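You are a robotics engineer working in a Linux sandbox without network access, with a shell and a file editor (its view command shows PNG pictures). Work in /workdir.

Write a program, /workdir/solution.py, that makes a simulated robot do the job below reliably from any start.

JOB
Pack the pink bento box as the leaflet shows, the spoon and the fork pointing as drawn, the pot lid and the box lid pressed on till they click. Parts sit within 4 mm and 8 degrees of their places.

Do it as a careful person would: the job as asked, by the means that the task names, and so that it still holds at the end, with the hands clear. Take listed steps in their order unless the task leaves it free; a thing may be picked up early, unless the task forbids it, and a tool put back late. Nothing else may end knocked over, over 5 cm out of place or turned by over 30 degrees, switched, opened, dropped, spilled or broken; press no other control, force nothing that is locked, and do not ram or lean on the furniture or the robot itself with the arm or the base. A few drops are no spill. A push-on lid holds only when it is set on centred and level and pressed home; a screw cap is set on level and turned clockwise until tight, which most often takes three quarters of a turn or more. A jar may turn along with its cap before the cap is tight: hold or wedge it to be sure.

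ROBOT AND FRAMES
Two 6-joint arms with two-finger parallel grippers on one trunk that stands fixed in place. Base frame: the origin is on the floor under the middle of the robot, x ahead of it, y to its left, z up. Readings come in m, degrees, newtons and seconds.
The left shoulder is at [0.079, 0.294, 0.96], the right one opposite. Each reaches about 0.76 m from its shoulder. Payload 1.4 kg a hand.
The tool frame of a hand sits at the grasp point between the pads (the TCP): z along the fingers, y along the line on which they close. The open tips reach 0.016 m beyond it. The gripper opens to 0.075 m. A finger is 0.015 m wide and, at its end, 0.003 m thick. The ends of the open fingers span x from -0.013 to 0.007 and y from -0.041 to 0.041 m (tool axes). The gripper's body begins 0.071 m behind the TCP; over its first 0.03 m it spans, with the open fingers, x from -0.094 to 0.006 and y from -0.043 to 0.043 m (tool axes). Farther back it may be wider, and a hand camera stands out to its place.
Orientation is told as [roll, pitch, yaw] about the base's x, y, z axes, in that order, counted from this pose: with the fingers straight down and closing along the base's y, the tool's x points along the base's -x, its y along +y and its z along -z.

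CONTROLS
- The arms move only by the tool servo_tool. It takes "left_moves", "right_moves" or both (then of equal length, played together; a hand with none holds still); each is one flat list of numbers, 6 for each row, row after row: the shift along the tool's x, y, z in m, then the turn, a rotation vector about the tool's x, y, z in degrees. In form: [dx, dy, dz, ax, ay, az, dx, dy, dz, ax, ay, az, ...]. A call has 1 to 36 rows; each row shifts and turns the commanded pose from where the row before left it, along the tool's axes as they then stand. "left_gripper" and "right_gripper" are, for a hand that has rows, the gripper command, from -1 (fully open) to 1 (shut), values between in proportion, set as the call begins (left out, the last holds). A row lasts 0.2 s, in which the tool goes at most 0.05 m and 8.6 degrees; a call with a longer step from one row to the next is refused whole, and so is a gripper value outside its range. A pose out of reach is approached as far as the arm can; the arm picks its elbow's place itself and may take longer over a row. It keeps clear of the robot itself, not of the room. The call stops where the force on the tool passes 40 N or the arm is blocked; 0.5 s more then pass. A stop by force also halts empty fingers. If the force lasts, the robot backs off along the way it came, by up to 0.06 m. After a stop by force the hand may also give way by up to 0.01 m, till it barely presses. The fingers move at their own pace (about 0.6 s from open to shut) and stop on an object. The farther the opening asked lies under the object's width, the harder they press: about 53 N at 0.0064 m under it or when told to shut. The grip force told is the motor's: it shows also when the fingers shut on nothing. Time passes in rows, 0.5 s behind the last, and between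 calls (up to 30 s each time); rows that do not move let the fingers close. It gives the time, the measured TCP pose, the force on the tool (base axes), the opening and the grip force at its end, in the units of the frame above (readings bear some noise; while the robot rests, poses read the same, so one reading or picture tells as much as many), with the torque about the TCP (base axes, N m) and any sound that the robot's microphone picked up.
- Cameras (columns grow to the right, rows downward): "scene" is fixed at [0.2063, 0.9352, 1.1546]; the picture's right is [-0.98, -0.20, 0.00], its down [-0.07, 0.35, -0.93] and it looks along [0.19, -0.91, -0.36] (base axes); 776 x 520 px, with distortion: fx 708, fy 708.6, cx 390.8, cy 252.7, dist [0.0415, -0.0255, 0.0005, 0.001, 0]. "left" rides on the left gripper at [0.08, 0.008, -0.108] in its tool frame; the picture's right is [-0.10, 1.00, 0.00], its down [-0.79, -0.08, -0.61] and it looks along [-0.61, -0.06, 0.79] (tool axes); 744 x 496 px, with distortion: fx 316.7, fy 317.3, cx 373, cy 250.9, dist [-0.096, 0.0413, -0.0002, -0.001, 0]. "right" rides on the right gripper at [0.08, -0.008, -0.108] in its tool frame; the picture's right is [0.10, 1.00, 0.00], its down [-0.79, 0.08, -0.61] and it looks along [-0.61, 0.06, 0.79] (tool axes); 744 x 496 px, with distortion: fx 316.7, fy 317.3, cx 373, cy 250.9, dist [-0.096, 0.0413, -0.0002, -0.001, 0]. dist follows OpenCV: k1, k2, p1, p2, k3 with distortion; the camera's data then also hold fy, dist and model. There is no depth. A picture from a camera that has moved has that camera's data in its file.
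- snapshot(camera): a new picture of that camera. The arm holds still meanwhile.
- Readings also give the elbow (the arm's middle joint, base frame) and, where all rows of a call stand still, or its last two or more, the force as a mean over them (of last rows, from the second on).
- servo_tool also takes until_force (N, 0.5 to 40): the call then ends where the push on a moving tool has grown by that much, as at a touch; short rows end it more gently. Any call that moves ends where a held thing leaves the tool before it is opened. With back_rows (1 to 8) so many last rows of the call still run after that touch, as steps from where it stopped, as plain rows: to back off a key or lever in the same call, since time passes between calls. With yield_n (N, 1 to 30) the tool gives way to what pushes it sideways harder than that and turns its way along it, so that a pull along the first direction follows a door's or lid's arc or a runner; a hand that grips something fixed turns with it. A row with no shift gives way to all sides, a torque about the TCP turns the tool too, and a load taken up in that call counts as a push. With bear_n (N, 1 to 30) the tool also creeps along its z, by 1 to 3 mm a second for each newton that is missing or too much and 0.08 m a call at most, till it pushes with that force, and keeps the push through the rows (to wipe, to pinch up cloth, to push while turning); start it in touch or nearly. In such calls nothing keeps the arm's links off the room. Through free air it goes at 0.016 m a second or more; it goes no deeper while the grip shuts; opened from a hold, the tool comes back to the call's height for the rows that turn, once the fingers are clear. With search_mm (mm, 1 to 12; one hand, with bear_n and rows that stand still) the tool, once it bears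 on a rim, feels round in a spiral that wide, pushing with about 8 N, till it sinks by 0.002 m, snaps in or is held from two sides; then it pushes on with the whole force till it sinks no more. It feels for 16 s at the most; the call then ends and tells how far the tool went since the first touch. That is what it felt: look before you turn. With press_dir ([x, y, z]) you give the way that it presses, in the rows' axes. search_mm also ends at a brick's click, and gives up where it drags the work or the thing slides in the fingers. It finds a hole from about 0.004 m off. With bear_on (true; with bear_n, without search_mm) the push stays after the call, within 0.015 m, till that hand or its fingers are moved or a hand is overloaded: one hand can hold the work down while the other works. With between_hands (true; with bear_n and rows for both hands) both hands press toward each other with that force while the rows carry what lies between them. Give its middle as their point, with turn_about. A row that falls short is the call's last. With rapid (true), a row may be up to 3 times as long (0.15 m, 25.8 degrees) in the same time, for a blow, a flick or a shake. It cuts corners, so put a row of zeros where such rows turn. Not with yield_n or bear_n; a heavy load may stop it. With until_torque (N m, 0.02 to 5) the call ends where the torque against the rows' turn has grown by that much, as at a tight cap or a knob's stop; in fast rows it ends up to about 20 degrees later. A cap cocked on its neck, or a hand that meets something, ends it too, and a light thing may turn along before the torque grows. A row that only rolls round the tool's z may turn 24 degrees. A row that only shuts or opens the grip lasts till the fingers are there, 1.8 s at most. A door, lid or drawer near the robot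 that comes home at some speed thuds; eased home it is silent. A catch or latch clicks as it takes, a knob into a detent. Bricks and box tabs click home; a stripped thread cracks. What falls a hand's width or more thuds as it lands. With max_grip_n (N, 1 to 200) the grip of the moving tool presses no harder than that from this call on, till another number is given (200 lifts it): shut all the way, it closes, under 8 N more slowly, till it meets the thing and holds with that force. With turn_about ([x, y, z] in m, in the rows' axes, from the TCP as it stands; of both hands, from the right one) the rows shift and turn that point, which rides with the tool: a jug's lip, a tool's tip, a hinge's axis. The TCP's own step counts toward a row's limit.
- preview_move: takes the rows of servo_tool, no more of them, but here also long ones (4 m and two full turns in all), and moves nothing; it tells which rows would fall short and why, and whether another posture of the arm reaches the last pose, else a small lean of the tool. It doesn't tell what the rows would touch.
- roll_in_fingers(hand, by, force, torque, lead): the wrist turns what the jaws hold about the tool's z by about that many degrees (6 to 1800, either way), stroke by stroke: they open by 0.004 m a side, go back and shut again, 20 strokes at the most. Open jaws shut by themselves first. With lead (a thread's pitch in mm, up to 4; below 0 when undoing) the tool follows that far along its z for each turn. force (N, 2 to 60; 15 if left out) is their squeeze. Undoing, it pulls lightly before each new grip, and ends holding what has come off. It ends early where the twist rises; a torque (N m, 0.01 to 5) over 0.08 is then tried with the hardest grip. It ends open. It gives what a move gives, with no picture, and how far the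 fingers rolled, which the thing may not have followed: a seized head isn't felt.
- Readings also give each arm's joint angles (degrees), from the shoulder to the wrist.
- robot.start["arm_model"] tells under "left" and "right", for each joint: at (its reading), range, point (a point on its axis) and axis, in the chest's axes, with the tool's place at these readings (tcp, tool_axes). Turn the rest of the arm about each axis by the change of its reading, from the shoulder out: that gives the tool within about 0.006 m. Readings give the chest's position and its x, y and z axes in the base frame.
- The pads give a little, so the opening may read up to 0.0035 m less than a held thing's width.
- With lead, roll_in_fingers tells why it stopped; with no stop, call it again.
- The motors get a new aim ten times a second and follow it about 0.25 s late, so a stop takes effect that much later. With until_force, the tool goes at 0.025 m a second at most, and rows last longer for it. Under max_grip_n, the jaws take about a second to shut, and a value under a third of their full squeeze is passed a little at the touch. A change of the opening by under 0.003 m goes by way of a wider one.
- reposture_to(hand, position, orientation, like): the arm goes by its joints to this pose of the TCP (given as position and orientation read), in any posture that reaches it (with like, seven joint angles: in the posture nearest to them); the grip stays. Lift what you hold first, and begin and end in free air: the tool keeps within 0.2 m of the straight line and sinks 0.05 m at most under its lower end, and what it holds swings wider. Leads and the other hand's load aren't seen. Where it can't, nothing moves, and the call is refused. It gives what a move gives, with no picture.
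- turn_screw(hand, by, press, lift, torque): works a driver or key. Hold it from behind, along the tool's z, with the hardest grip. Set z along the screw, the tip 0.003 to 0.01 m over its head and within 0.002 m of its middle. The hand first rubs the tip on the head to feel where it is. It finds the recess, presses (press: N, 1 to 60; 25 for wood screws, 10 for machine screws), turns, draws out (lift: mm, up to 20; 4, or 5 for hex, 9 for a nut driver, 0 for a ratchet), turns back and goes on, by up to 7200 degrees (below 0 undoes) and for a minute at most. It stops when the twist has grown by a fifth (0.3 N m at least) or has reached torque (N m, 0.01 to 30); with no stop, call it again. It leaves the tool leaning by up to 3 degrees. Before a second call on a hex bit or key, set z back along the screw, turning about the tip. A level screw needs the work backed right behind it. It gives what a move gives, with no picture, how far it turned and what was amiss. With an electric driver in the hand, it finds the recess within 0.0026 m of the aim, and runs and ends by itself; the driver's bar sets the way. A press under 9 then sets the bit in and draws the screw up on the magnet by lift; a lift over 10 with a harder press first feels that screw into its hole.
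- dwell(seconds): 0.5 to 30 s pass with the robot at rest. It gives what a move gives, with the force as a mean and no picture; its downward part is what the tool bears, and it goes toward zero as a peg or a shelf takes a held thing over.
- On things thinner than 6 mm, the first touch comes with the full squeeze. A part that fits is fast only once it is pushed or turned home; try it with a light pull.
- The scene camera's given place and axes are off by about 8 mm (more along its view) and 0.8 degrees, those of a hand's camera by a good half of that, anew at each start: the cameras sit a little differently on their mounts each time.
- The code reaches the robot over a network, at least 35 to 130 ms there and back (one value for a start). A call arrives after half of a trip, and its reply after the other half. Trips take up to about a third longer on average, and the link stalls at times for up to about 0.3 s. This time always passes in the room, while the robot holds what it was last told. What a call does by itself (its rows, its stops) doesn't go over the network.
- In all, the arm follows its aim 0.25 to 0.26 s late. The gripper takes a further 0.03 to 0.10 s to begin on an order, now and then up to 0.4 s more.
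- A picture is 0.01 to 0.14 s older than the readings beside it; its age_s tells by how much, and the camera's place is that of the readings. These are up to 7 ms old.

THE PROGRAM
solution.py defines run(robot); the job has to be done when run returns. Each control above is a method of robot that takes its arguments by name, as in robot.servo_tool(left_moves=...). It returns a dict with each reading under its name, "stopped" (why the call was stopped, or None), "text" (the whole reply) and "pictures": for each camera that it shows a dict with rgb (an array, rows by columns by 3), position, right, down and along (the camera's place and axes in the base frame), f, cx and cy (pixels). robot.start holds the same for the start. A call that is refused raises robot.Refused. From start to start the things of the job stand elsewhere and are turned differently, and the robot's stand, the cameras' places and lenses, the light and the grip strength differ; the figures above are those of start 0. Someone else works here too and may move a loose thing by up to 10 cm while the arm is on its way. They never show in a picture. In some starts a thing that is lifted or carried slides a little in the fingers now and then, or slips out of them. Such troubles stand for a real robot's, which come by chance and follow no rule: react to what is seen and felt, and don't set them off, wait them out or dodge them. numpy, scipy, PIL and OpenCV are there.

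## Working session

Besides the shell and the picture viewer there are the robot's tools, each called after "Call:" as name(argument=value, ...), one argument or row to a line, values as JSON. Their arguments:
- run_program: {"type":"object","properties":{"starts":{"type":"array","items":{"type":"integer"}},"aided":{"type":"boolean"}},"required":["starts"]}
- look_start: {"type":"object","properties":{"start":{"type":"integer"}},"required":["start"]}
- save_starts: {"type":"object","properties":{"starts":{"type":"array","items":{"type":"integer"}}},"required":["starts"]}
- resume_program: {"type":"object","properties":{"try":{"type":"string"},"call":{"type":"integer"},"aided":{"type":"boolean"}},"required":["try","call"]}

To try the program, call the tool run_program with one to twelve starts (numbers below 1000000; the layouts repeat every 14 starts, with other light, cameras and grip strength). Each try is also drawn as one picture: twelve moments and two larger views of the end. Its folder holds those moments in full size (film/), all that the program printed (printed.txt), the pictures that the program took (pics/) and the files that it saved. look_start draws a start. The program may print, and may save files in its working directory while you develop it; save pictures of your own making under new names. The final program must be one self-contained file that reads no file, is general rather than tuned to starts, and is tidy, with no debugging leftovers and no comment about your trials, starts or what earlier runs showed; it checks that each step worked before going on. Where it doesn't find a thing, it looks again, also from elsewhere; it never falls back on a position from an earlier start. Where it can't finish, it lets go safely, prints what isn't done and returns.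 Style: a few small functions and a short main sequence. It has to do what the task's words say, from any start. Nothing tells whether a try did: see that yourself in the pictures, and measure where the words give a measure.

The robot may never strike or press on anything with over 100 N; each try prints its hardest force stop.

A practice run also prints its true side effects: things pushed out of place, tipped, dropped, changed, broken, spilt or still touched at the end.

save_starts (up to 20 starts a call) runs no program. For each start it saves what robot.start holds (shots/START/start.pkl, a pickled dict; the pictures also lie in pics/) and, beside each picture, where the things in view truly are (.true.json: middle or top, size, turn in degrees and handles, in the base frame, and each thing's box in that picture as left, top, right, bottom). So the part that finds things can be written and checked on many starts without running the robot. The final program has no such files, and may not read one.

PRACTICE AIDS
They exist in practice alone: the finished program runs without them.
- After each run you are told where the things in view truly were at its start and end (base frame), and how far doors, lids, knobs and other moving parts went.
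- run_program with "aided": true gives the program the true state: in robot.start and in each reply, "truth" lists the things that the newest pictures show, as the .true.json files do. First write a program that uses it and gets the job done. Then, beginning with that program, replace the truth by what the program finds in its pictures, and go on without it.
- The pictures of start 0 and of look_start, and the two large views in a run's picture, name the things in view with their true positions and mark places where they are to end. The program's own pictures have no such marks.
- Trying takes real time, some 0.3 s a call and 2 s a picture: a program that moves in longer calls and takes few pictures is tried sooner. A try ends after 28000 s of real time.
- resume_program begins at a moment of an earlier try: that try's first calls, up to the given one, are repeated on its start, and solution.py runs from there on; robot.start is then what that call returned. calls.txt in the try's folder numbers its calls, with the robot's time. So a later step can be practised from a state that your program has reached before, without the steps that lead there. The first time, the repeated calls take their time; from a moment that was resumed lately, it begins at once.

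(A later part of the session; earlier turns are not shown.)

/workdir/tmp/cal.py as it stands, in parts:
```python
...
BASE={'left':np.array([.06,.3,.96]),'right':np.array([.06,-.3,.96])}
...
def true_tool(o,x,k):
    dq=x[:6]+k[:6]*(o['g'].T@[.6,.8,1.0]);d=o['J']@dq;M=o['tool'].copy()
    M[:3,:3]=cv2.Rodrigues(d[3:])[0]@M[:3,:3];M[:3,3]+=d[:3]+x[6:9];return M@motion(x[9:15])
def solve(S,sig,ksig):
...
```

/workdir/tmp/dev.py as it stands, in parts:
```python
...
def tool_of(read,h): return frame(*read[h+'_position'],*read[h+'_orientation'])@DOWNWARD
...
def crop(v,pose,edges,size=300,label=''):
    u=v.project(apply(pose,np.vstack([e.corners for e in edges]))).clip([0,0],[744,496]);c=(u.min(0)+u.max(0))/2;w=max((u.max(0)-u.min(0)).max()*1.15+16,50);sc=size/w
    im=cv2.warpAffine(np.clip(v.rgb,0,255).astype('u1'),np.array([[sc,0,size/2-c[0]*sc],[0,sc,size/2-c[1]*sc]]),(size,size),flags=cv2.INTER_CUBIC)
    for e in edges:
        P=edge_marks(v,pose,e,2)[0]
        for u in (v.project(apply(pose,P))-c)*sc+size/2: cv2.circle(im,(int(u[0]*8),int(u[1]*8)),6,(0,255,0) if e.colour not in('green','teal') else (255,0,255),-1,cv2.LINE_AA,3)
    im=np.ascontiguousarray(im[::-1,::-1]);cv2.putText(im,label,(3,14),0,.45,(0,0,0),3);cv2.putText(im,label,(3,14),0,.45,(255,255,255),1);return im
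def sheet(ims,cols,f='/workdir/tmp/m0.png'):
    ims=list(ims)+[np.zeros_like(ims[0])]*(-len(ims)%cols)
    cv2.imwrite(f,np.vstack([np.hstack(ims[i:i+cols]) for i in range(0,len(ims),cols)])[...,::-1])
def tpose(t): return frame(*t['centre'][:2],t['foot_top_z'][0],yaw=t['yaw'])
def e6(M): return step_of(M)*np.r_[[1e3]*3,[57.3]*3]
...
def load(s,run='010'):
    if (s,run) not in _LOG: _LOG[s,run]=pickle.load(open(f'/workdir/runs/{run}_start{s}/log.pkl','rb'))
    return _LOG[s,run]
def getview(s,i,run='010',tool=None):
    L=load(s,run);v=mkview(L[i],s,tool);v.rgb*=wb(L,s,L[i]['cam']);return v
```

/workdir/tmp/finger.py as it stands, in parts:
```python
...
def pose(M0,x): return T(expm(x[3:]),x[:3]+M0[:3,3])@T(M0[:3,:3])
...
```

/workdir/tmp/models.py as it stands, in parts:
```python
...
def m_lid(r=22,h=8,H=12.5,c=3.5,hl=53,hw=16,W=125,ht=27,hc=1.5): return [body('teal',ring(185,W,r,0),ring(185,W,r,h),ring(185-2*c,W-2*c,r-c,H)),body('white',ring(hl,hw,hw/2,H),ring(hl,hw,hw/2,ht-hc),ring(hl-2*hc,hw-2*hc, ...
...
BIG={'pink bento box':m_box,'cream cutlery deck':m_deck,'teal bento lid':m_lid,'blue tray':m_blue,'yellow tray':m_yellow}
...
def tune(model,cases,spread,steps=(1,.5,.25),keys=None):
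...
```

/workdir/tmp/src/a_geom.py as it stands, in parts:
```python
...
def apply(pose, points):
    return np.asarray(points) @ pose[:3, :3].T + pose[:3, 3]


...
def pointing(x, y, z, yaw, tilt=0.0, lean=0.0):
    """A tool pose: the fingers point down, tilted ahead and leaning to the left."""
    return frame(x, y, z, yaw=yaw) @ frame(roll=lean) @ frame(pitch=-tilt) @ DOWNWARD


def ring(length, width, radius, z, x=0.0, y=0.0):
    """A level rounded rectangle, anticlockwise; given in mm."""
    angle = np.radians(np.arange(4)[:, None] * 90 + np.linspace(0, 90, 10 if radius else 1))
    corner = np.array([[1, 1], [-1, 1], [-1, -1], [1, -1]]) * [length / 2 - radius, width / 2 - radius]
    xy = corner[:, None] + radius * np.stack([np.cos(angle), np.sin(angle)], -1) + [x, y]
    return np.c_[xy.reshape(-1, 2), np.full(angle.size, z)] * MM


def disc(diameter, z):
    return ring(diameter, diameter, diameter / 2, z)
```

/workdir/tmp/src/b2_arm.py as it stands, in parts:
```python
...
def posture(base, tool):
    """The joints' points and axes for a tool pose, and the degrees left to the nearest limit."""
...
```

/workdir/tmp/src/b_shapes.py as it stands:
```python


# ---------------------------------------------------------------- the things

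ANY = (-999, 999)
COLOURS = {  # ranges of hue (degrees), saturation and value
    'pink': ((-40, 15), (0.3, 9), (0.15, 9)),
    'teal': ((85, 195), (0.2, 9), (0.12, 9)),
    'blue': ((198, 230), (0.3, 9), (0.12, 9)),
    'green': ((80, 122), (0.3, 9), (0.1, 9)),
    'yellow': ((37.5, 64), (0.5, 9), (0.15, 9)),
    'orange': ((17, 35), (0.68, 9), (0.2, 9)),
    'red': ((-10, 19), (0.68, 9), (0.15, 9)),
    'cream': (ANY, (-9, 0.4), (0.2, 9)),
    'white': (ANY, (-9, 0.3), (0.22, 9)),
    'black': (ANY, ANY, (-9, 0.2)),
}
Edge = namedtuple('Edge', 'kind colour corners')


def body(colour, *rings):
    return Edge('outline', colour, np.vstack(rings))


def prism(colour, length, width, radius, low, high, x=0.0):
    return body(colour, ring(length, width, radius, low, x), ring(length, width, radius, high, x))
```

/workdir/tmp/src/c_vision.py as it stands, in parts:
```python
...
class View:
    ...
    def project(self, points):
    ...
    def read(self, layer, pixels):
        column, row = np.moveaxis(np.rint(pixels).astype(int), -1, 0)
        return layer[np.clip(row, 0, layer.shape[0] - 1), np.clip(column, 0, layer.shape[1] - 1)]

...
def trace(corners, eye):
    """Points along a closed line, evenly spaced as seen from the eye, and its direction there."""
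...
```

```bash
cd /workdir/tmp; cat > cal2.py <<'E'
from cal import *
U=np.r_[[57.3]*6,[1e3]*6,[57.3]*3]
mode=sys.argv[1]
if mode=='c':
    for o in O:o['J'][:3,3:]=0
    sig=np.r_[[.02]*3,[.05]*3,[.01]*3,[.003]*3,[.003]*3]
else: sig=np.r_[[.02]*3,[.05]*3,[.02]*3,[.003]*3,[.003]*3]
X,k=solve(range(14,20),sig,.2)
for a in list(X)[:6]: print(a,X[a]*U)
if mode=='c':
  for nm in BIG:
    for far in(0,1):
        E=np.array([o['e'] for o in O if o['name']==nm and (norm(o['rel'][:3,3])>.2)==far]).reshape(-1,6)*np.r_[[1e3]*3,[57.3]*3]
        if len(E):print(nm,far,len(E),np.median(E,0),np.median(abs(E),0)*1.48)
E
(python3 cal2.py c > a.txt & python3 cal2.py d > b.txt; wait; cat a.txt b.txt)
```

```text
cost 1331.0095360223768 mad [1.52 1.72 1.8  0.61 0.48 0.24] k deg/m [ 0.    0.77 -0.    1.69 20.73  0.33]
(14, 'left') [-0.48 -0.4  -1.16  0.24  2.28 -0.75 -0.17  3.71 -0.5   3.11 -1.09 -0.53  0.28 -0.38  0.  ]
(14, 'right') [ 0.16 -1.28  1.55  1.11 -0.31 -2.    7.89 -0.1  -3.3   0.61 -1.46 -6.1  -0.22 -0.15 -0.01]
(15, 'left') [-0.2  -0.83  2.14  1.9   2.4  -1.46 15.4   5.55  5.65  3.92 -1.25 -3.28  0.68 -0.5  -0.  ]
(15, 'right') [ 0.14 -1.28  2.32  1.63  0.61  2.23 12.84 -3.75  3.    3.21  1.5  -2.53  0.13 -0.49  0.01]
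(16, 'left') [-0.54 -0.12  0.3   0.17 -1.91 -1.23  5.87  5.93  6.85  2.78  1.14  0.99 -0.25 -0.02 -0.  ]
(16, 'right') [ 0.01 -0.68  0.14 -0.48 -1.35 -1.14  1.12  1.25  0.73  0.35 -0.51 -1.55 -0.01 -0.18 -0.  ]
pink bento box 0 22 [ 0.11 -0.45  0.02 -0.34 -0.05  0.02] [0.68 1.14 0.8  0.55 0.39 0.15]
pink bento box 1 91 [-0.01  0.01  0.4   0.04 -0.1   0.09] [1.6  1.82 1.85 0.45 0.43 0.28]
cream cutlery deck 0 17 [ 0.2   0.01  0.19  0.32  0.08 -0.09] [0.86 1.36 1.24 0.53 0.31 0.16]
cream cutlery deck 1 60 [ 0.29  0.61 -1.22  0.56 -0.21  0.1 ] [1.79 1.56 2.57 0.86 0.47 0.22]
blue tray 0 8 [-0.18 -0.18  0.64  0.57 -0.16  0.04] [0.89 1.25 1.04 0.84 0.31 0.21]
blue tray 1 19 [ 1.6  -2.32  1.66  0.45 -0.67 -0.14] [2.91 4.46 2.46 1.19 1.   0.37]
yellow tray 0 8 [-0.03  0.25 -0.76  0.08 -0.09 -0.11] [0.56 2.28 1.12 0.27 0.61 0.21]
yellow tray 1 31 [-1.22 -1.27  1.8   0.24  0.12  0.03] [1.82 3.76 3.93 1.14 0.61 0.42]
cost 1116.6147998116903 mad [1.19 1.36 1.41 0.65 0.42 0.24] k deg/m [-0.    0.67 -0.13  1.07 11.86  0.35]
(14, 'left') [-0.78 -0.16 -0.18 -0.95  2.1  -0.97 -1.89  0.22  4.91  3.47  0.47 -0.38  0.09 -0.21 -0.  ]
(14, 'right') [ 0.25 -0.66  0.23  1.86 -0.31 -1.93  9.19  0.57 -4.16  0.21  0.3  -4.57 -0.12 -0.09 -0.01]
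(15, 'left') [-0.49 -0.34  0.54  2.76  1.91 -1.75 16.03  2.52  0.56  1.23 -1.46 -3.76  0.08 -0.32 -0.  ]
(15, 'right') [-0.05 -0.81  0.42  2.88  0.57  2.09 14.63 -3.51 -2.17  1.01  0.57 -2.17 -0.   -0.24  0.01]
(16, 'left') [-0.12  0.02  0.    0.45 -1.66 -0.92  6.61  6.57  5.48  2.6   1.8   0.75 -0.03  0.   -0.  ]
(16, 'right') [ 0.42 -0.61  0.15 -0.23 -1.18 -0.8   0.61  1.71  0.27  0.95  0.26 -1.89  0.08 -0.39 -0.  ]
```

```bash
cd /workdir/tmp; cat > cal2.py <<'E'
from cal import *
U=np.r_[[57.3]*6,[1e3]*6,[57.3]*3]
t0=float(sys.argv[1])
for o in O:
    g=o['g'].T@[.6,.8,1.0];g[3:]=.1*np.tanh(g[3:]/t0);o['g']=np.array([0*g,0*g,g])
sig=np.r_[[.02]*3,[.05]*3,[.02]*3,[.002]*3,[.002]*3]
X,k=solve(range(14,20),sig,.2)
A=np.array(list(X.values()))*U;print(A.mean(0),A.std(0))
# position error at a reference pose
for (s,h),x in X.items():
    out=[]
    for p in((.3,.3,.97),(.45,.15,.78),(.45,.3,.78)):
        o=dict(tool=pointing(p[0],p[1]*(1 if h=='left' else -1),p[2],0));a,P,A=posture(BASE[h],o['tool']);o['J']=np.vstack([np.cross(A,o['tool'][:3,3]-P).T,A.T]);o['g']=np.zeros((3,6))
        out.append((true_tool(o,x,k)-o['tool'])[:3,3]*1e3)
    if t0<.02:print(s,h,*out)
E
(python3 cal2.py .01 > a.txt & python3 cal2.py .04 > b.txt; wait; cat a.txt b.txt)
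```

```text
cost 1114.8043753356524 mad [1.13 1.31 1.41 0.62 0.43 0.23] k deg/m [-0.    0.74  0.02  1.09  2.51  2.06]
[ 0.04 -0.46  0.07  0.04 -0.25  0.28  2.32  1.06  3.22  1.79  0.15 -0.41 -0.03 -0.18  0.  ] [0.36 0.3  0.57 2.13 1.34 1.81 9.84 2.8  4.27 0.94 0.7  1.27 0.11 0.09 0.  ]
14 left [-0.69  2.66  5.8 ] [ 0.28 -1.6   6.33] [0.63 0.72 6.66]
14 right [ 0.02 -0.33  3.98] [ 1.95 -1.72  6.26] [1.94 0.38 6.1 ]
15 left [1.05 3.11 5.85] [3.05 5.75 6.98] [1.65 1.85 7.47]
15 right [-0.17 -0.06  4.01] [ 2.43 -4.04  7.02] [ 2.04 -0.29  6.64]
16 left [2.72 2.11 4.82] [1.59 2.54 5.68] [3.34 1.93 5.17]
16 right [-0.07 -0.4   4.14] [1.8  1.78 6.08] [1.9  0.72 6.06]
17 left [1.39 1.7  4.32] [ 1.88 -3.46  3.97] [3.8  2.61 3.25]
17 right [ 0.   -0.69  4.02] [1.07 3.04 6.03] [ 1.59 -0.43  5.74]
18 left [-1.87  2.84  5.22] [ 0.06 -0.94  6.6 ] [-0.16  2.57  6.55]
18 right [-1.56 -2.03  5.48] [-0.7   2.71  7.02] [-0.4  -0.83  7.09]
19 left [-0.04  0.92  8.77] [-2.08  4.3   9.55] [-1.74  2.02  9.15]
19 right [-0.69  0.55  5.39] [ 3.33 -3.04  7.06] [2.31 0.33 6.9 ]
cost 1127.3008061732346 mad [1.21 1.3  1.45 0.63 0.43 0.24] k deg/m [ 0.    0.7  -0.16  1.14  6.45  0.42]
[ 0.04 -0.4   0.09  0.11 -0.25  0.28  2.47  1.14  2.9   1.75  0.13 -0.73 -0.03 -0.2   0.  ] [0.36 0.31 0.6  2.11 1.33 1.81 9.75 2.9  4.41 0.97 0.74 1.4  0.1  0.1  0.  ]
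```

```bash
cd /workdir/tmp; cat > cal3.py <<'E'
from cal import *
X,k=solve(range(14,20),np.r_[[.02]*3,[.05]*3,[.02]*3,[.002]*3,[.002]*3],.2)
out={}
for s in range(14,20):
    for i,l in enumerate(load(s)):
        h=l['cam'];o=dict(tool=tool_of(l['read'],h));a,P,A=posture(BASE[h],o['tool']);tcp=o['tool'][:3,3]
        o['J']=np.vstack([np.cross(A,tcp-P).T,A.T]);com=apply(o['tool'],[-.03,0,-.11])
        tq=lambda c,n:np.array([np.cross(c-P[j],-UP)@A[j] if j<n else 0 for j in range(6)])
        o['g']=np.array([tq(P[2],2),tq(P[3],3),tq(com,6)]);out[s,i]=true_tool(o,X[s,h],k)
pickle.dump(out,open('tools.pkl','wb'))
E
python3 cal3.py
cat >> models.py <<'E'
TOOLS=pickle.load(open('/workdir/tmp/tools.pkl','rb'))
def calview(s,i): return getview(s,i,tool=TOOLS[s,i])
def m_roll(D=34,H=28,d=32.5): return [prism('black',D,D,D/2,0,H),body('white',disc(d,H))]
def m_pot(D=32,H=21,d=26,c=.5): return [body('white',disc(D-2*c,0),disc(D,c),disc(D,H)),Edge('inner','white',disc(d,H))]
def m_cap(D=34,H=16,lo=6,c=2,d=25): return [body('green',disc(d,0),disc(D,lo),disc(D,H-c),disc(D-2*c,H))]
def m_cup(D=43.5,H=22,b=35,d=40): return [body('yellow',disc(b,0),disc(D,H)),Edge('inner','yellow',disc(d,H))]
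def m_tomato(D=27,H=24,f=0.): return [body('red',*[disc(D*np.cos(a),H/2+H/2*np.sin(a)*(1+f/20)) for a in np.radians(np.arange(-75,76,15))])]
def m_long(L=109,t=3,H=36,rw=7.5,rt=11): return [prism('white',L,t,0,0,H)]
def m_short(L=82,t=3,H=36): return [prism('teal',L,t,0,0,H)]
def m_spoon(hl=86,hw=14,H=11.5,c=1.5,bl=37,bw=26,bz=8,e=61.5):
    return [body('blue',ring(hl-2*c,hw-2*c,hw/2-c,0,e-hl/2),ring(hl,hw,hw/2,c,e-hl/2),ring(hl,hw,hw/2,H-c,e-hl/2),ring(hl-2*c,hw-2*c,hw/2-c,H,e-hl/2)),body('blue',disc(bw,bz)*[bl/bw,1,1]+[(bl/2-e)*MM,0,0])]
def m_fork(hl=86,hw=14,H=11.5,c=1.5,bl=37,bw=22,z0=4,z1=8,e=61):
    return [body('orange',ring(hl-2*c,hw-2*c,hw/2-c,0,e-hl/2),ring(hl,hw,hw/2,c,e-hl/2),ring(hl,hw,hw/2,H-c,e-hl/2),ring(hl-2*c,hw-2*c,hw/2-c,H,e-hl/2)),prism('orange',bl,bw,0,z0,z1,bl/2-e)]
SMALL={'rice roll':m_roll,'white sauce pot':m_pot,'green pot lid':m_cap,'yellow fluted cup':m_cup,'cherry tomato':m_tomato,'long white divider':m_long,'short teal divider':m_short,'blue baby spoon':m_spoon,'orange baby fork':m_fork,'teal bento lid':m_lid}
E
cat > t.py <<'E'
from models import *
ims=[]
for nm in sys.argv[2:]:
    nm=[k for k in SMALL if nm in k][0];C=[];m=SMALL[nm];SP=[.004,.004,.0015,.008,.008,.03]
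    for s in range(14,20):
        for i,l in enumerate(load(s)):
            if l['tag']=='start':continue
            for t in l['truth']:
                if t['name']==nm and norm(TOOLS[s,i][:3,3]-t['centre'])<.17:
                    v=calview(s,i);f=fit(v,m(),tpose(t),SP,12)
                    if f.seen>.75: C.append((f.score,v,f.pose,norm(v.pose[:3,3]-t['centre'])))
    print(nm,np.sort([c[0] for c in C]))
    C.sort(key=lambda c:c[3]);C=[c[1:3] for c in C if c[0]>.4][:16]
    P=tune(m,C,[.004,.004,.0005,.002,.002,.01],steps=(1,.5))
    ims+=[crop(v,M,m(**P),300) for v,M in C[:3]]
pickle.dump(ims,open(sys.argv[1],'wb'))
E
(python3 t.py i1.pkl roll sauce green cup tomato "bento lid" > a.txt & python3 t.py i2.pkl long short spoon fork > b.txt; wait; cat a.txt b.txt); python3 -c "
from dev import *
sheet(pickle.load(open('i1.pkl','rb'))+pickle.load(open('i2.pkl','rb')),6)"
```

```text
cost 1130.5716712821786 mad [1.23 1.33 1.41 0.63 0.42 0.24] k deg/m [-0.    0.71 -0.17  1.3  12.69  0.34]
rice roll [0.61 0.66 0.66 0.67 0.69 0.7  0.71 0.71 0.71 0.71 0.71 0.71 0.73 0.73 0.73 0.73 0.73 0.73 0.74 0.74 0.74 0.74 0.74 0.74 0.75 0.75 0.75 0.75 0.75 0.75 0.75 0.75 0.75 0.75 0.76
 0.76 0.76 0.76 0.77 0.77 0.77 0.77 0.77 0.77 0.77 0.77 0.77 0.78 0.78 0.78 0.78 0.78]
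m_roll 16 start 0.733
0.74 {'D': 33.5, 'H': 27.5, 'd': 31.5}
white sauce pot [0.76 0.77 0.88 0.89 0.93 0.96 0.98 0.98 1.   1.  ]
m_pot 10 start 0.915
0.922 {'D': 32.0, 'H': 20.0, 'd': 26.0, 'c': 1.0}
green pot lid [0.41 0.5  0.53 0.54 0.61 0.69 0.73 0.8  0.81 0.85 0.93 0.93 0.98 0.99]
m_cap 14 start 0.75
0.876 {'D': 33.5, 'H': 13.5, 'lo': 7.0, 'c': 1.5, 'd': 22.5}
yellow fluted cup [0.66 0.68 0.72 0.79 0.8  0.81 0.86 0.88 0.91 0.93 0.93 0.94 0.96]
m_cup 13 start 0.839
0.862 {'D': 43.5, 'H': 21.5, 'b': 35.5, 'd': 39.0}
cherry tomato [0.46 0.59 0.61 0.67 0.77 0.82 0.95 0.97 0.99 0.99]
m_tomato 10 start 0.78
0.78 {'D': 27.0, 'H': 24.0, 'f': 0.0}
teal bento lid [0.88 0.9  0.92 0.92 0.94 0.98 0.99 0.99]
m_lid 8 start 0.94
0.95 {'r': 22.0, 'h': 4.0, 'H': 12.5, 'c': 3.0, 'hl': 53.0, 'hw': 16.0, 'W': 125.0, 'ht': 27.0, 'hc': 1.5}
long white divider [0.27 0.6  0.65 0.67 0.75 0.77 0.9  0.92 0.93 0.93 0.94 0.96]
m_long 11 start 0.822
0.831 {'L': 110.5, 't': 2.5, 'H': 35.5, 'rw': 8.5, 'rt': 11.0}
short teal divider [0.68 0.8  0.81 0.83 0.83 0.86 0.87 0.87 0.87 0.87 0.87 0.87 0.88 0.88 0.88 0.89 0.89 0.98]
m_short 16 start 0.843
0.846 {'L': 82.5, 't': 3.0, 'H': 35.0}
blue baby spoon [0.62 0.64 0.64 0.84 0.87 0.88 0.9  0.92 0.92 0.93]
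m_spoon 10 start 0.816
0.824 {'hl': 86.0, 'hw': 14.0, 'H': 11.0, 'c': 2.5, 'bl': 37.0, 'bw': 26.5, 'bz': 6.0, 'e': 61.5}
orange baby fork [0.45 0.6  0.71 0.74 0.78 0.78 0.79 0.81 0.84]
m_fork 9 start 0.723
0.754 {'hl': 86.5, 'hw': 14.0, 'H': 12.5, 'c': 1.5, 'bl': 34.0, 'bw': 21.5, 'z0': 5.0, 'z1': 8.0, 'e': 61.0}
```

View /workdir/tmp/m0.png

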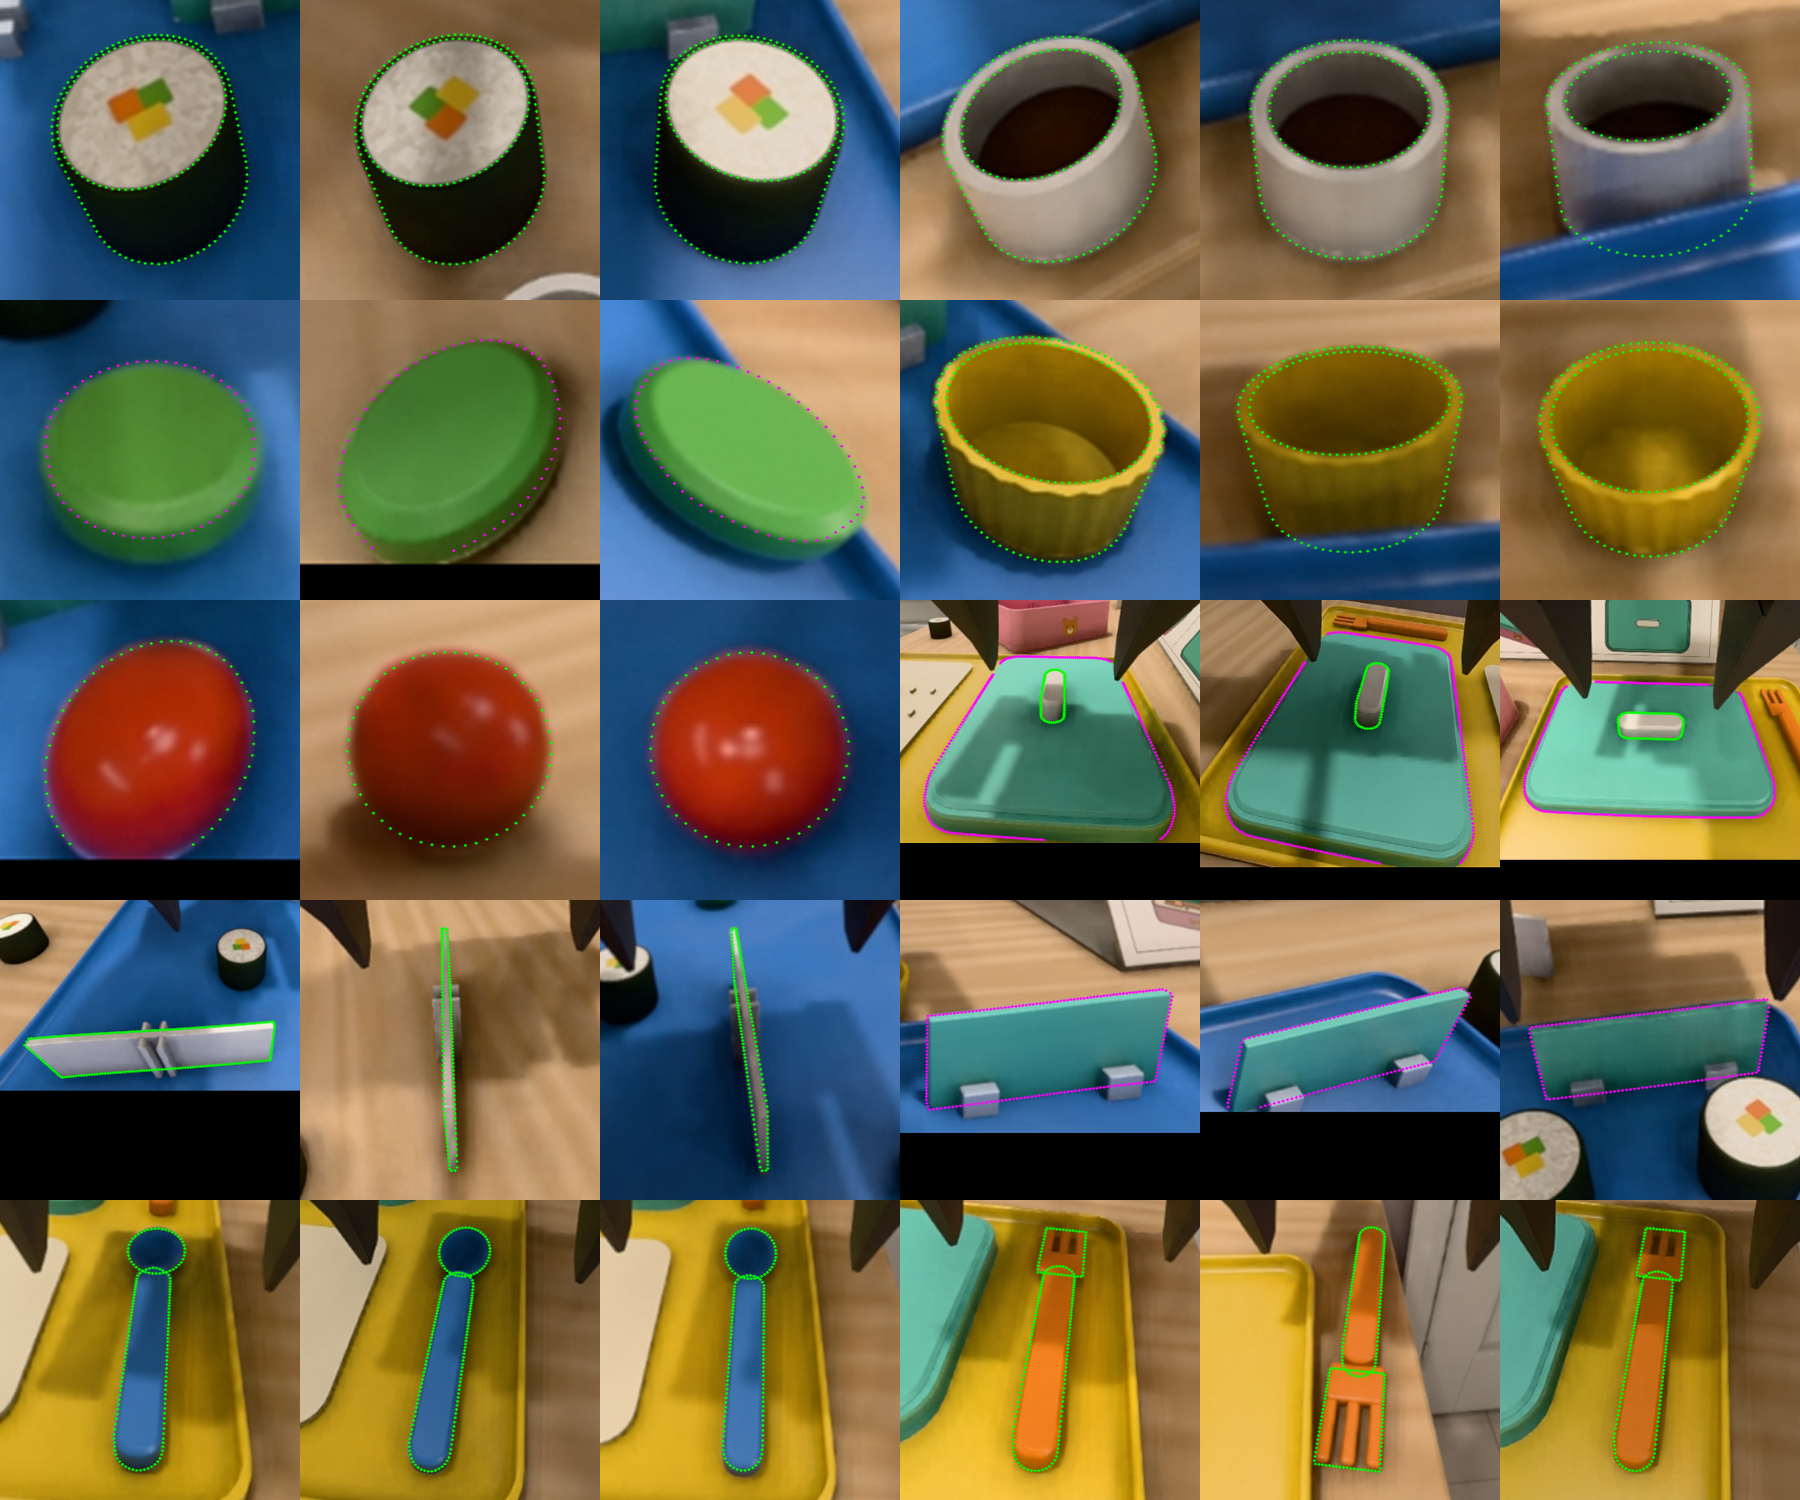

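```bash
cd /workdir/tmp; python3 - <<'E'
p='src/b_shapes.py';s=open(p).read()
s=s.replace("((85, 195), (0.2,","((60, 196), (0.15,").replace("((80, 122), (0.3, 9), (0.1, 9))","((52, 190), (0.3, 9), (0.07, 9))").replace("((-10, 19), (0.68, 9), (0.15, 9))","((-30, 20), (0.62, 9), (0.12, 9))").replace("((198, 230), (0.3, 9), (0.12, 9))","((170, 250), (0.18, 9), (0.08, 9))")
open(p,'w').write(s)
E
(python3 t.py i1.pkl green tomato  > a.txt & python3 t.py i2.pkl "bento lid" spoon > b.txt; wait; cat a.txt b.txt); python3 -c "
from dev import *
sheet(pickle.load(open('i1.pkl','rb'))+pickle.load(open('i2.pkl','rb')),6)"
```

```text
green pot lid [0.88 0.93 0.95 0.96 0.98 0.98 0.98 0.99 0.99 0.99 0.99 0.99 1.   1.  ]
m_cap 14 start 0.976
0.991 {'D': 34.0, 'H': 15.0, 'lo': 6.0, 'c': 2.0, 'd': 24.0}
cherry tomato [0.91 0.94 0.96 0.97 0.97 0.98 0.99 1.   1.   1.  ]
m_tomato 10 start 0.975
0.979 {'D': 27.0, 'H': 25.0, 'f': 0.0}
teal bento lid [0.9  0.91 0.97 0.98 0.99 0.99 0.99 0.99]
m_lid 8 start 0.966
0.979 {'r': 22.0, 'h': 3.0, 'H': 12.5, 'c': 3.5, 'hl': 52.5, 'hw': 16.0, 'W': 125.0, 'ht': 27.0, 'hc': 1.5}
blue baby spoon [0.86 0.88 0.9  0.9  0.92 0.93 0.93 0.93 0.94 0.95]
m_spoon 10 start 0.91
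0.913 {'hl': 86.0, 'hw': 14.0, 'H': 11.5, 'c': 1.5, 'bl': 37.0, 'bw': 25.0, 'bz': 7.5, 'e': 61.0}
```

View /workdir/tmp/m0.png

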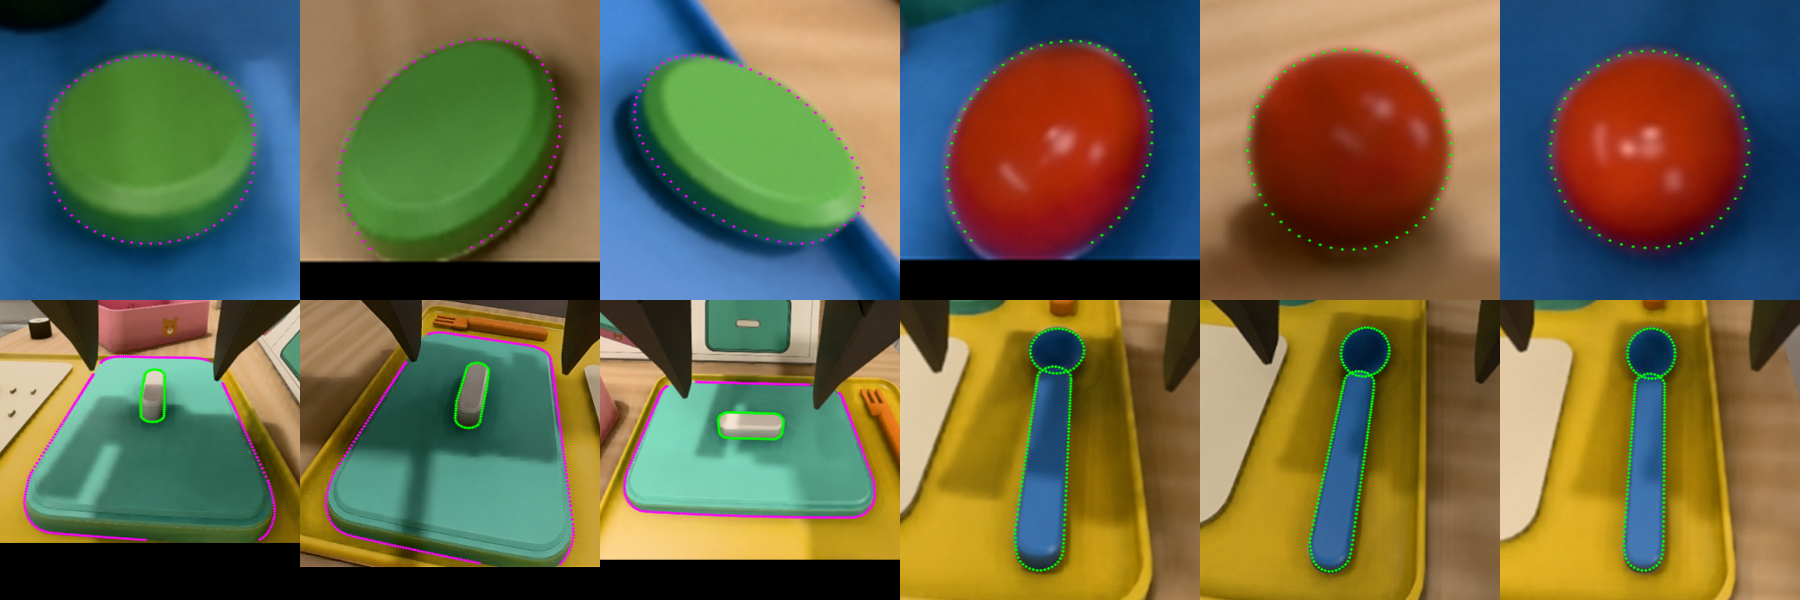

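```bash
cd /workdir/tmp; cat > t2.py <<'E'
from models import *
nm='teal bento lid';ims=[]
for s,i in((15,27),(18,None),(16,None)):
    i=i or [k for k,l in enumerate(load(s)) if l['tag']==nm][0]
    v=calview(s,i);t=[t for t in load(s)[i]['truth'] if t['name']==nm][0]
    f=fit(v,m_lid(),tpose(t),[.004,.004,.0015,.008,.008,.03],12);print(e6(inv(tpose(t))@f.pose),f.score)
    im=cv2.resize(np.clip(v.rgb*1.2,0,255).astype('u1'),None,fx=4,fy=4,interpolation=cv2.INTER_CUBIC)
    for r,c in((ring(185,125,22,0),(255,0,255)),(ring(185,125,22,8),(255,0,0)),(ring(178,118,18.5,12.5),(0,0,255))):
        for u in (v.project(apply(f.pose,trace(r,(inv(f.pose)@v.pose)[:3,3])[0]))+.5)*4-.5: cv2.circle(im,(int(u[0]),int(u[1])),1,c,-1)
    ims.append(im[::-1,::-1][-700:,:1500] if s!=16 else im[::-1,::-1][-900:-200,200:1700])
sheet(ims[:3],1)
E
python3 t2.py
```

```text
[ 0.89  0.33 -2.78 -0.3   0.15  0.54] 0.9039808872461012
[-1.49  1.01 -1.39 -0.1   0.7   0.15] 0.9610886194201774
[ 1.79  1.07 -2.96 -0.36 -0.07 -0.12] 0.9756854446155822
```

View /workdir/tmp/m0.png

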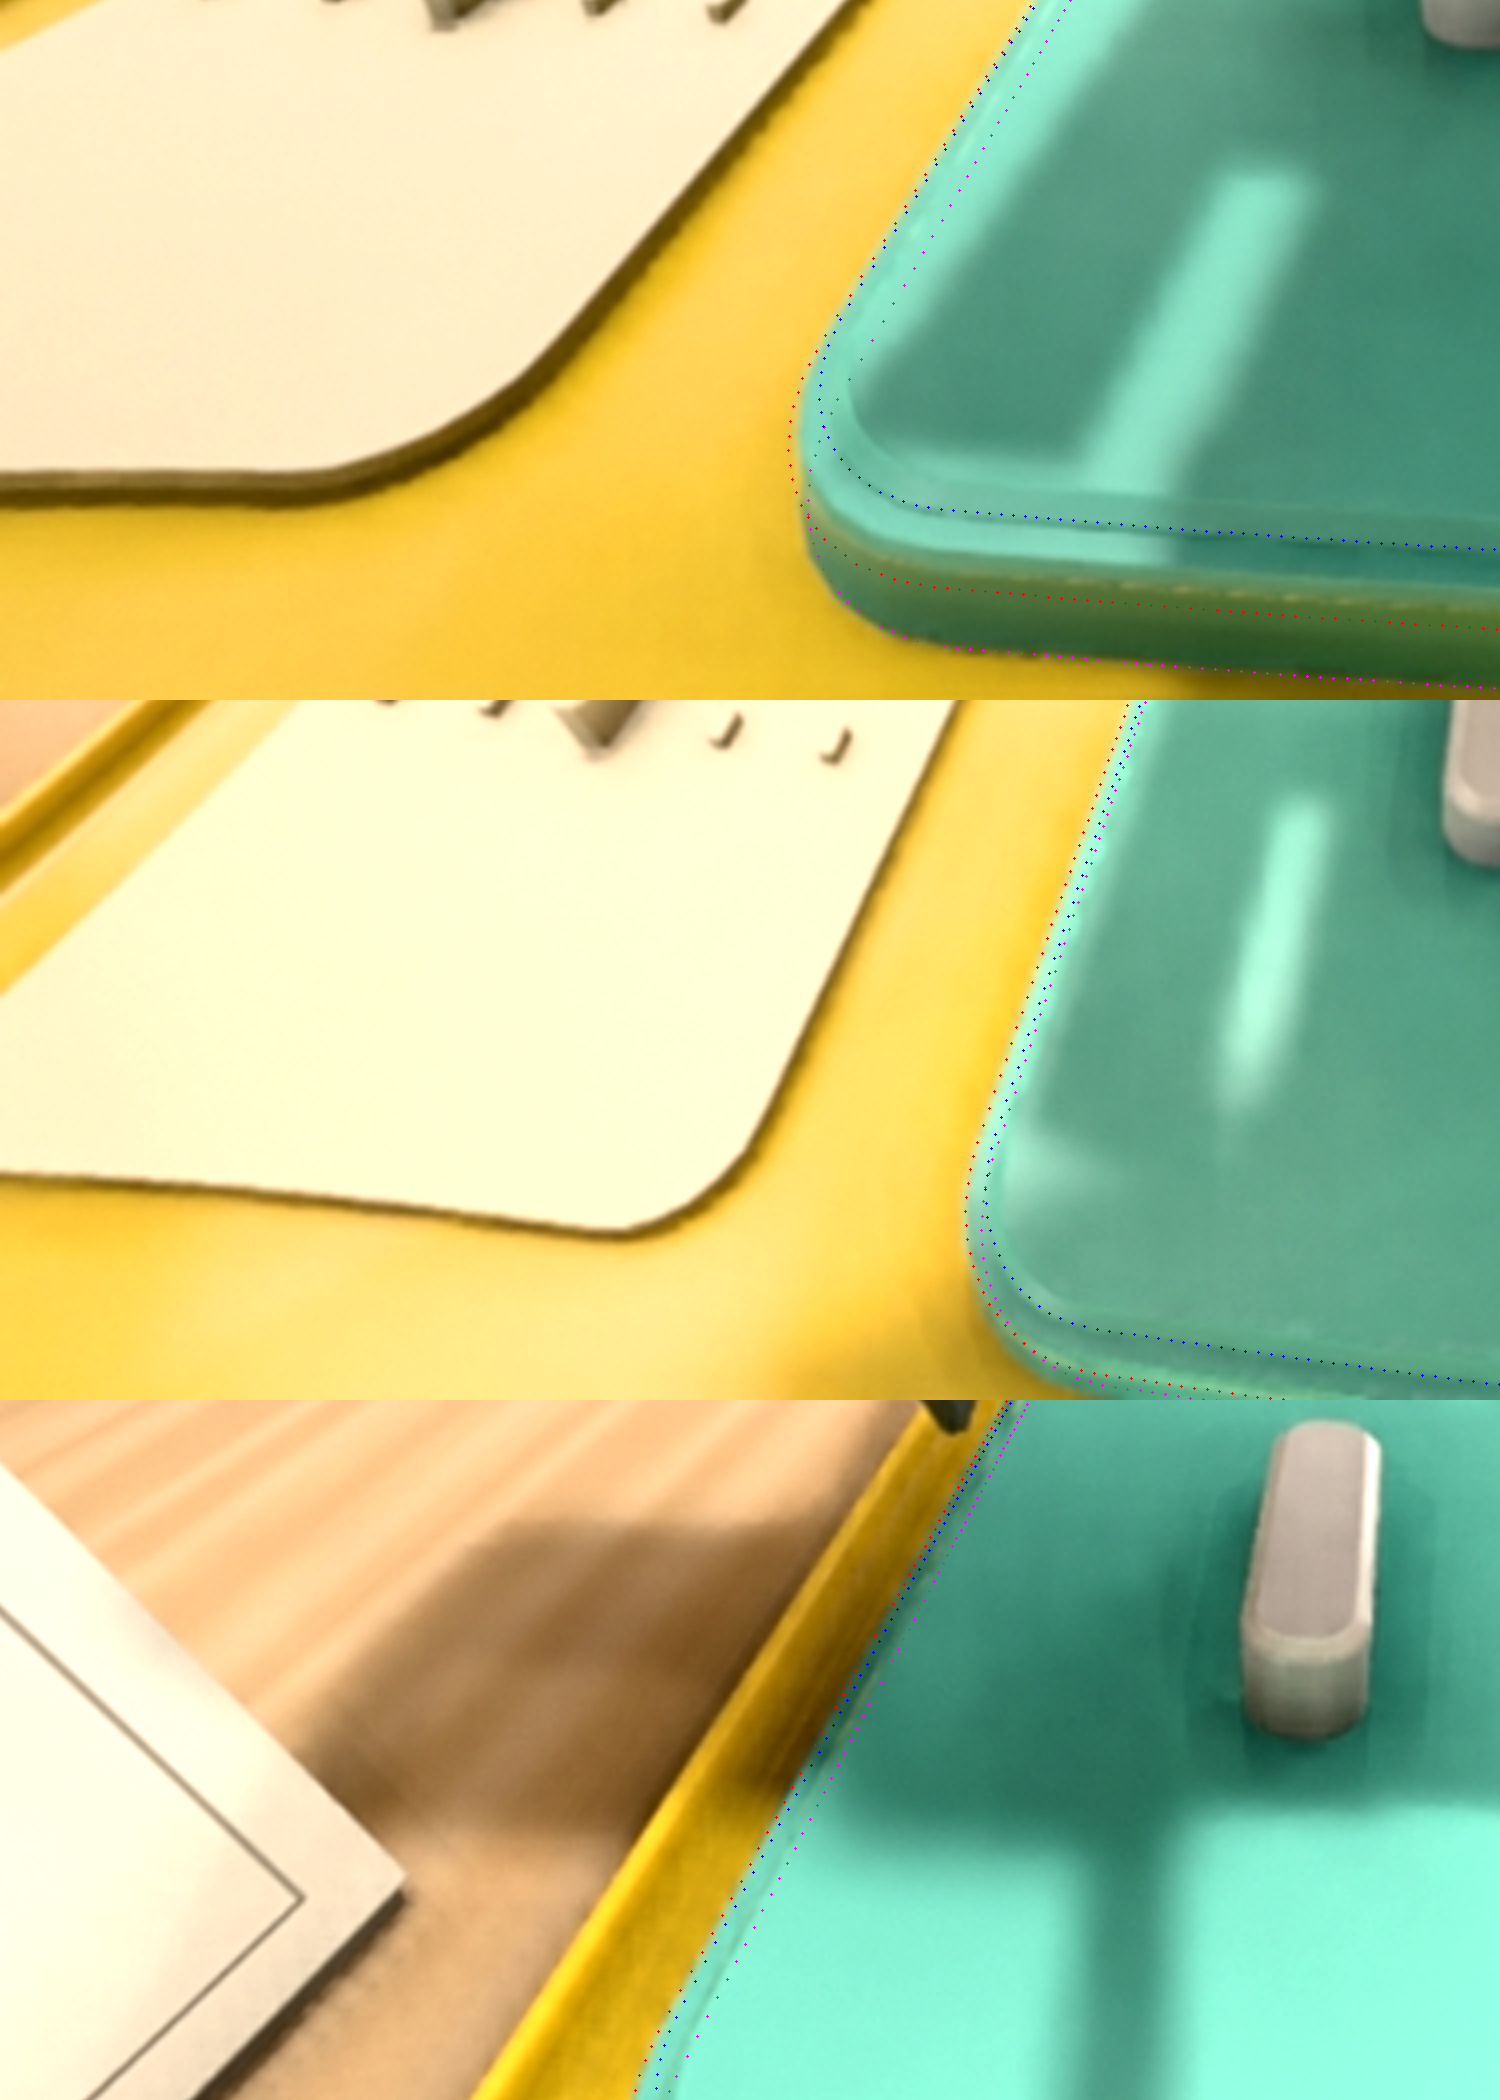

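```bash
cd /workdir/tmp; cat > t2.py <<'E'
from models import *
import models
from scipy.optimize import least_squares
nm='teal bento lid'
def m(L=182.5,W=122.5,r=21,h=9,H=12.5,c=4,hl=52,hw=16,ht=26.5,hc=1.5): return [body('teal',ring(L,W,r,0),ring(L,W,r,h),ring(L-2*c,W-2*c,r-c,H)),body('white',ring(hl,hw,hw/2,H),ring(hl,hw,hw/2,ht-hc),ring(hl-2*hc,hw-2*hc,hw/2-hc,ht)),Edge('rim','teal',ring(L,W,r,h))]
for L,W in((185,125),(183,123),(182,122),(181,121)):
  for h in(7,9,10.5):
    out=[]
    for s in range(14,20):
        for i,l in enumerate(load(s)):
            T={t['name']:t for t in l['truth']}
            if nm in T and 'cream cutlery deck' in T and l['tag']!='start' and norm(TOOLS[s,i][:3,3]-T[nm]['centre'])<.33:
                v=calview(s,i);SP=[.004,.004,.004,.008,.008,.03];f=fit(v,m(L,W,h=h)[:2],tpose(T[nm]),SP,12)
                if f.seen>.8: out.append(np.r_[e6(inv(tpose(T[nm]))@f.pose),f.score*100])
    print(L,W,h,len(out),np.median(out,0),np.mean(out,0)[-1])
E
python3 t2.py
```

```text
185 125 7 27 [ 0.6   0.74 -1.21 -0.3   0.03  0.22 97.04] 92.74005314462441
185 125 9 27 [ 0.81  1.04 -1.45 -0.32  0.01  0.23 96.88] 92.49152097342247
185 125 10.5 27 [ 1.29  1.3  -2.87 -0.56 -0.05  0.17 94.89] 91.48963246817983
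183 123 7 27 [-1.28 -1.17  1.23 -0.13  0.06  0.24 97.4 ] 92.99603293066939
183 123 9 27 [-0.82 -0.76  0.47 -0.11  0.01  0.27 97.3 ] 92.84477256547189
183 123 10.5 27 [-0.34 -0.13 -0.12 -0.39  0.02  0.22 96.35] 91.71990424798622
182 122 7 27 [-2.44 -2.35  2.43  0.01  0.06  0.29 97.57] 93.09311751538482
182 122 9 27 [-2.1  -1.87  1.73 -0.02  0.02  0.29 97.18] 92.90429725014982
182 122 10.5 27 [-1.4  -1.37  0.86 -0.28  0.02  0.24 96.4 ] 91.83468998973484
181 121 7 27 [-3.84 -3.61  3.39  0.09  0.05  0.31 97.58] 92.05574858233473
181 121 9 27 [-3.03 -3.12  3.14  0.05  0.02  0.3  97.15] 92.12396375250957
181 121 10.5 27 [-2.67 -2.67  2.04 -0.21  0.04  0.25 96.26] 91.70143153870211
```

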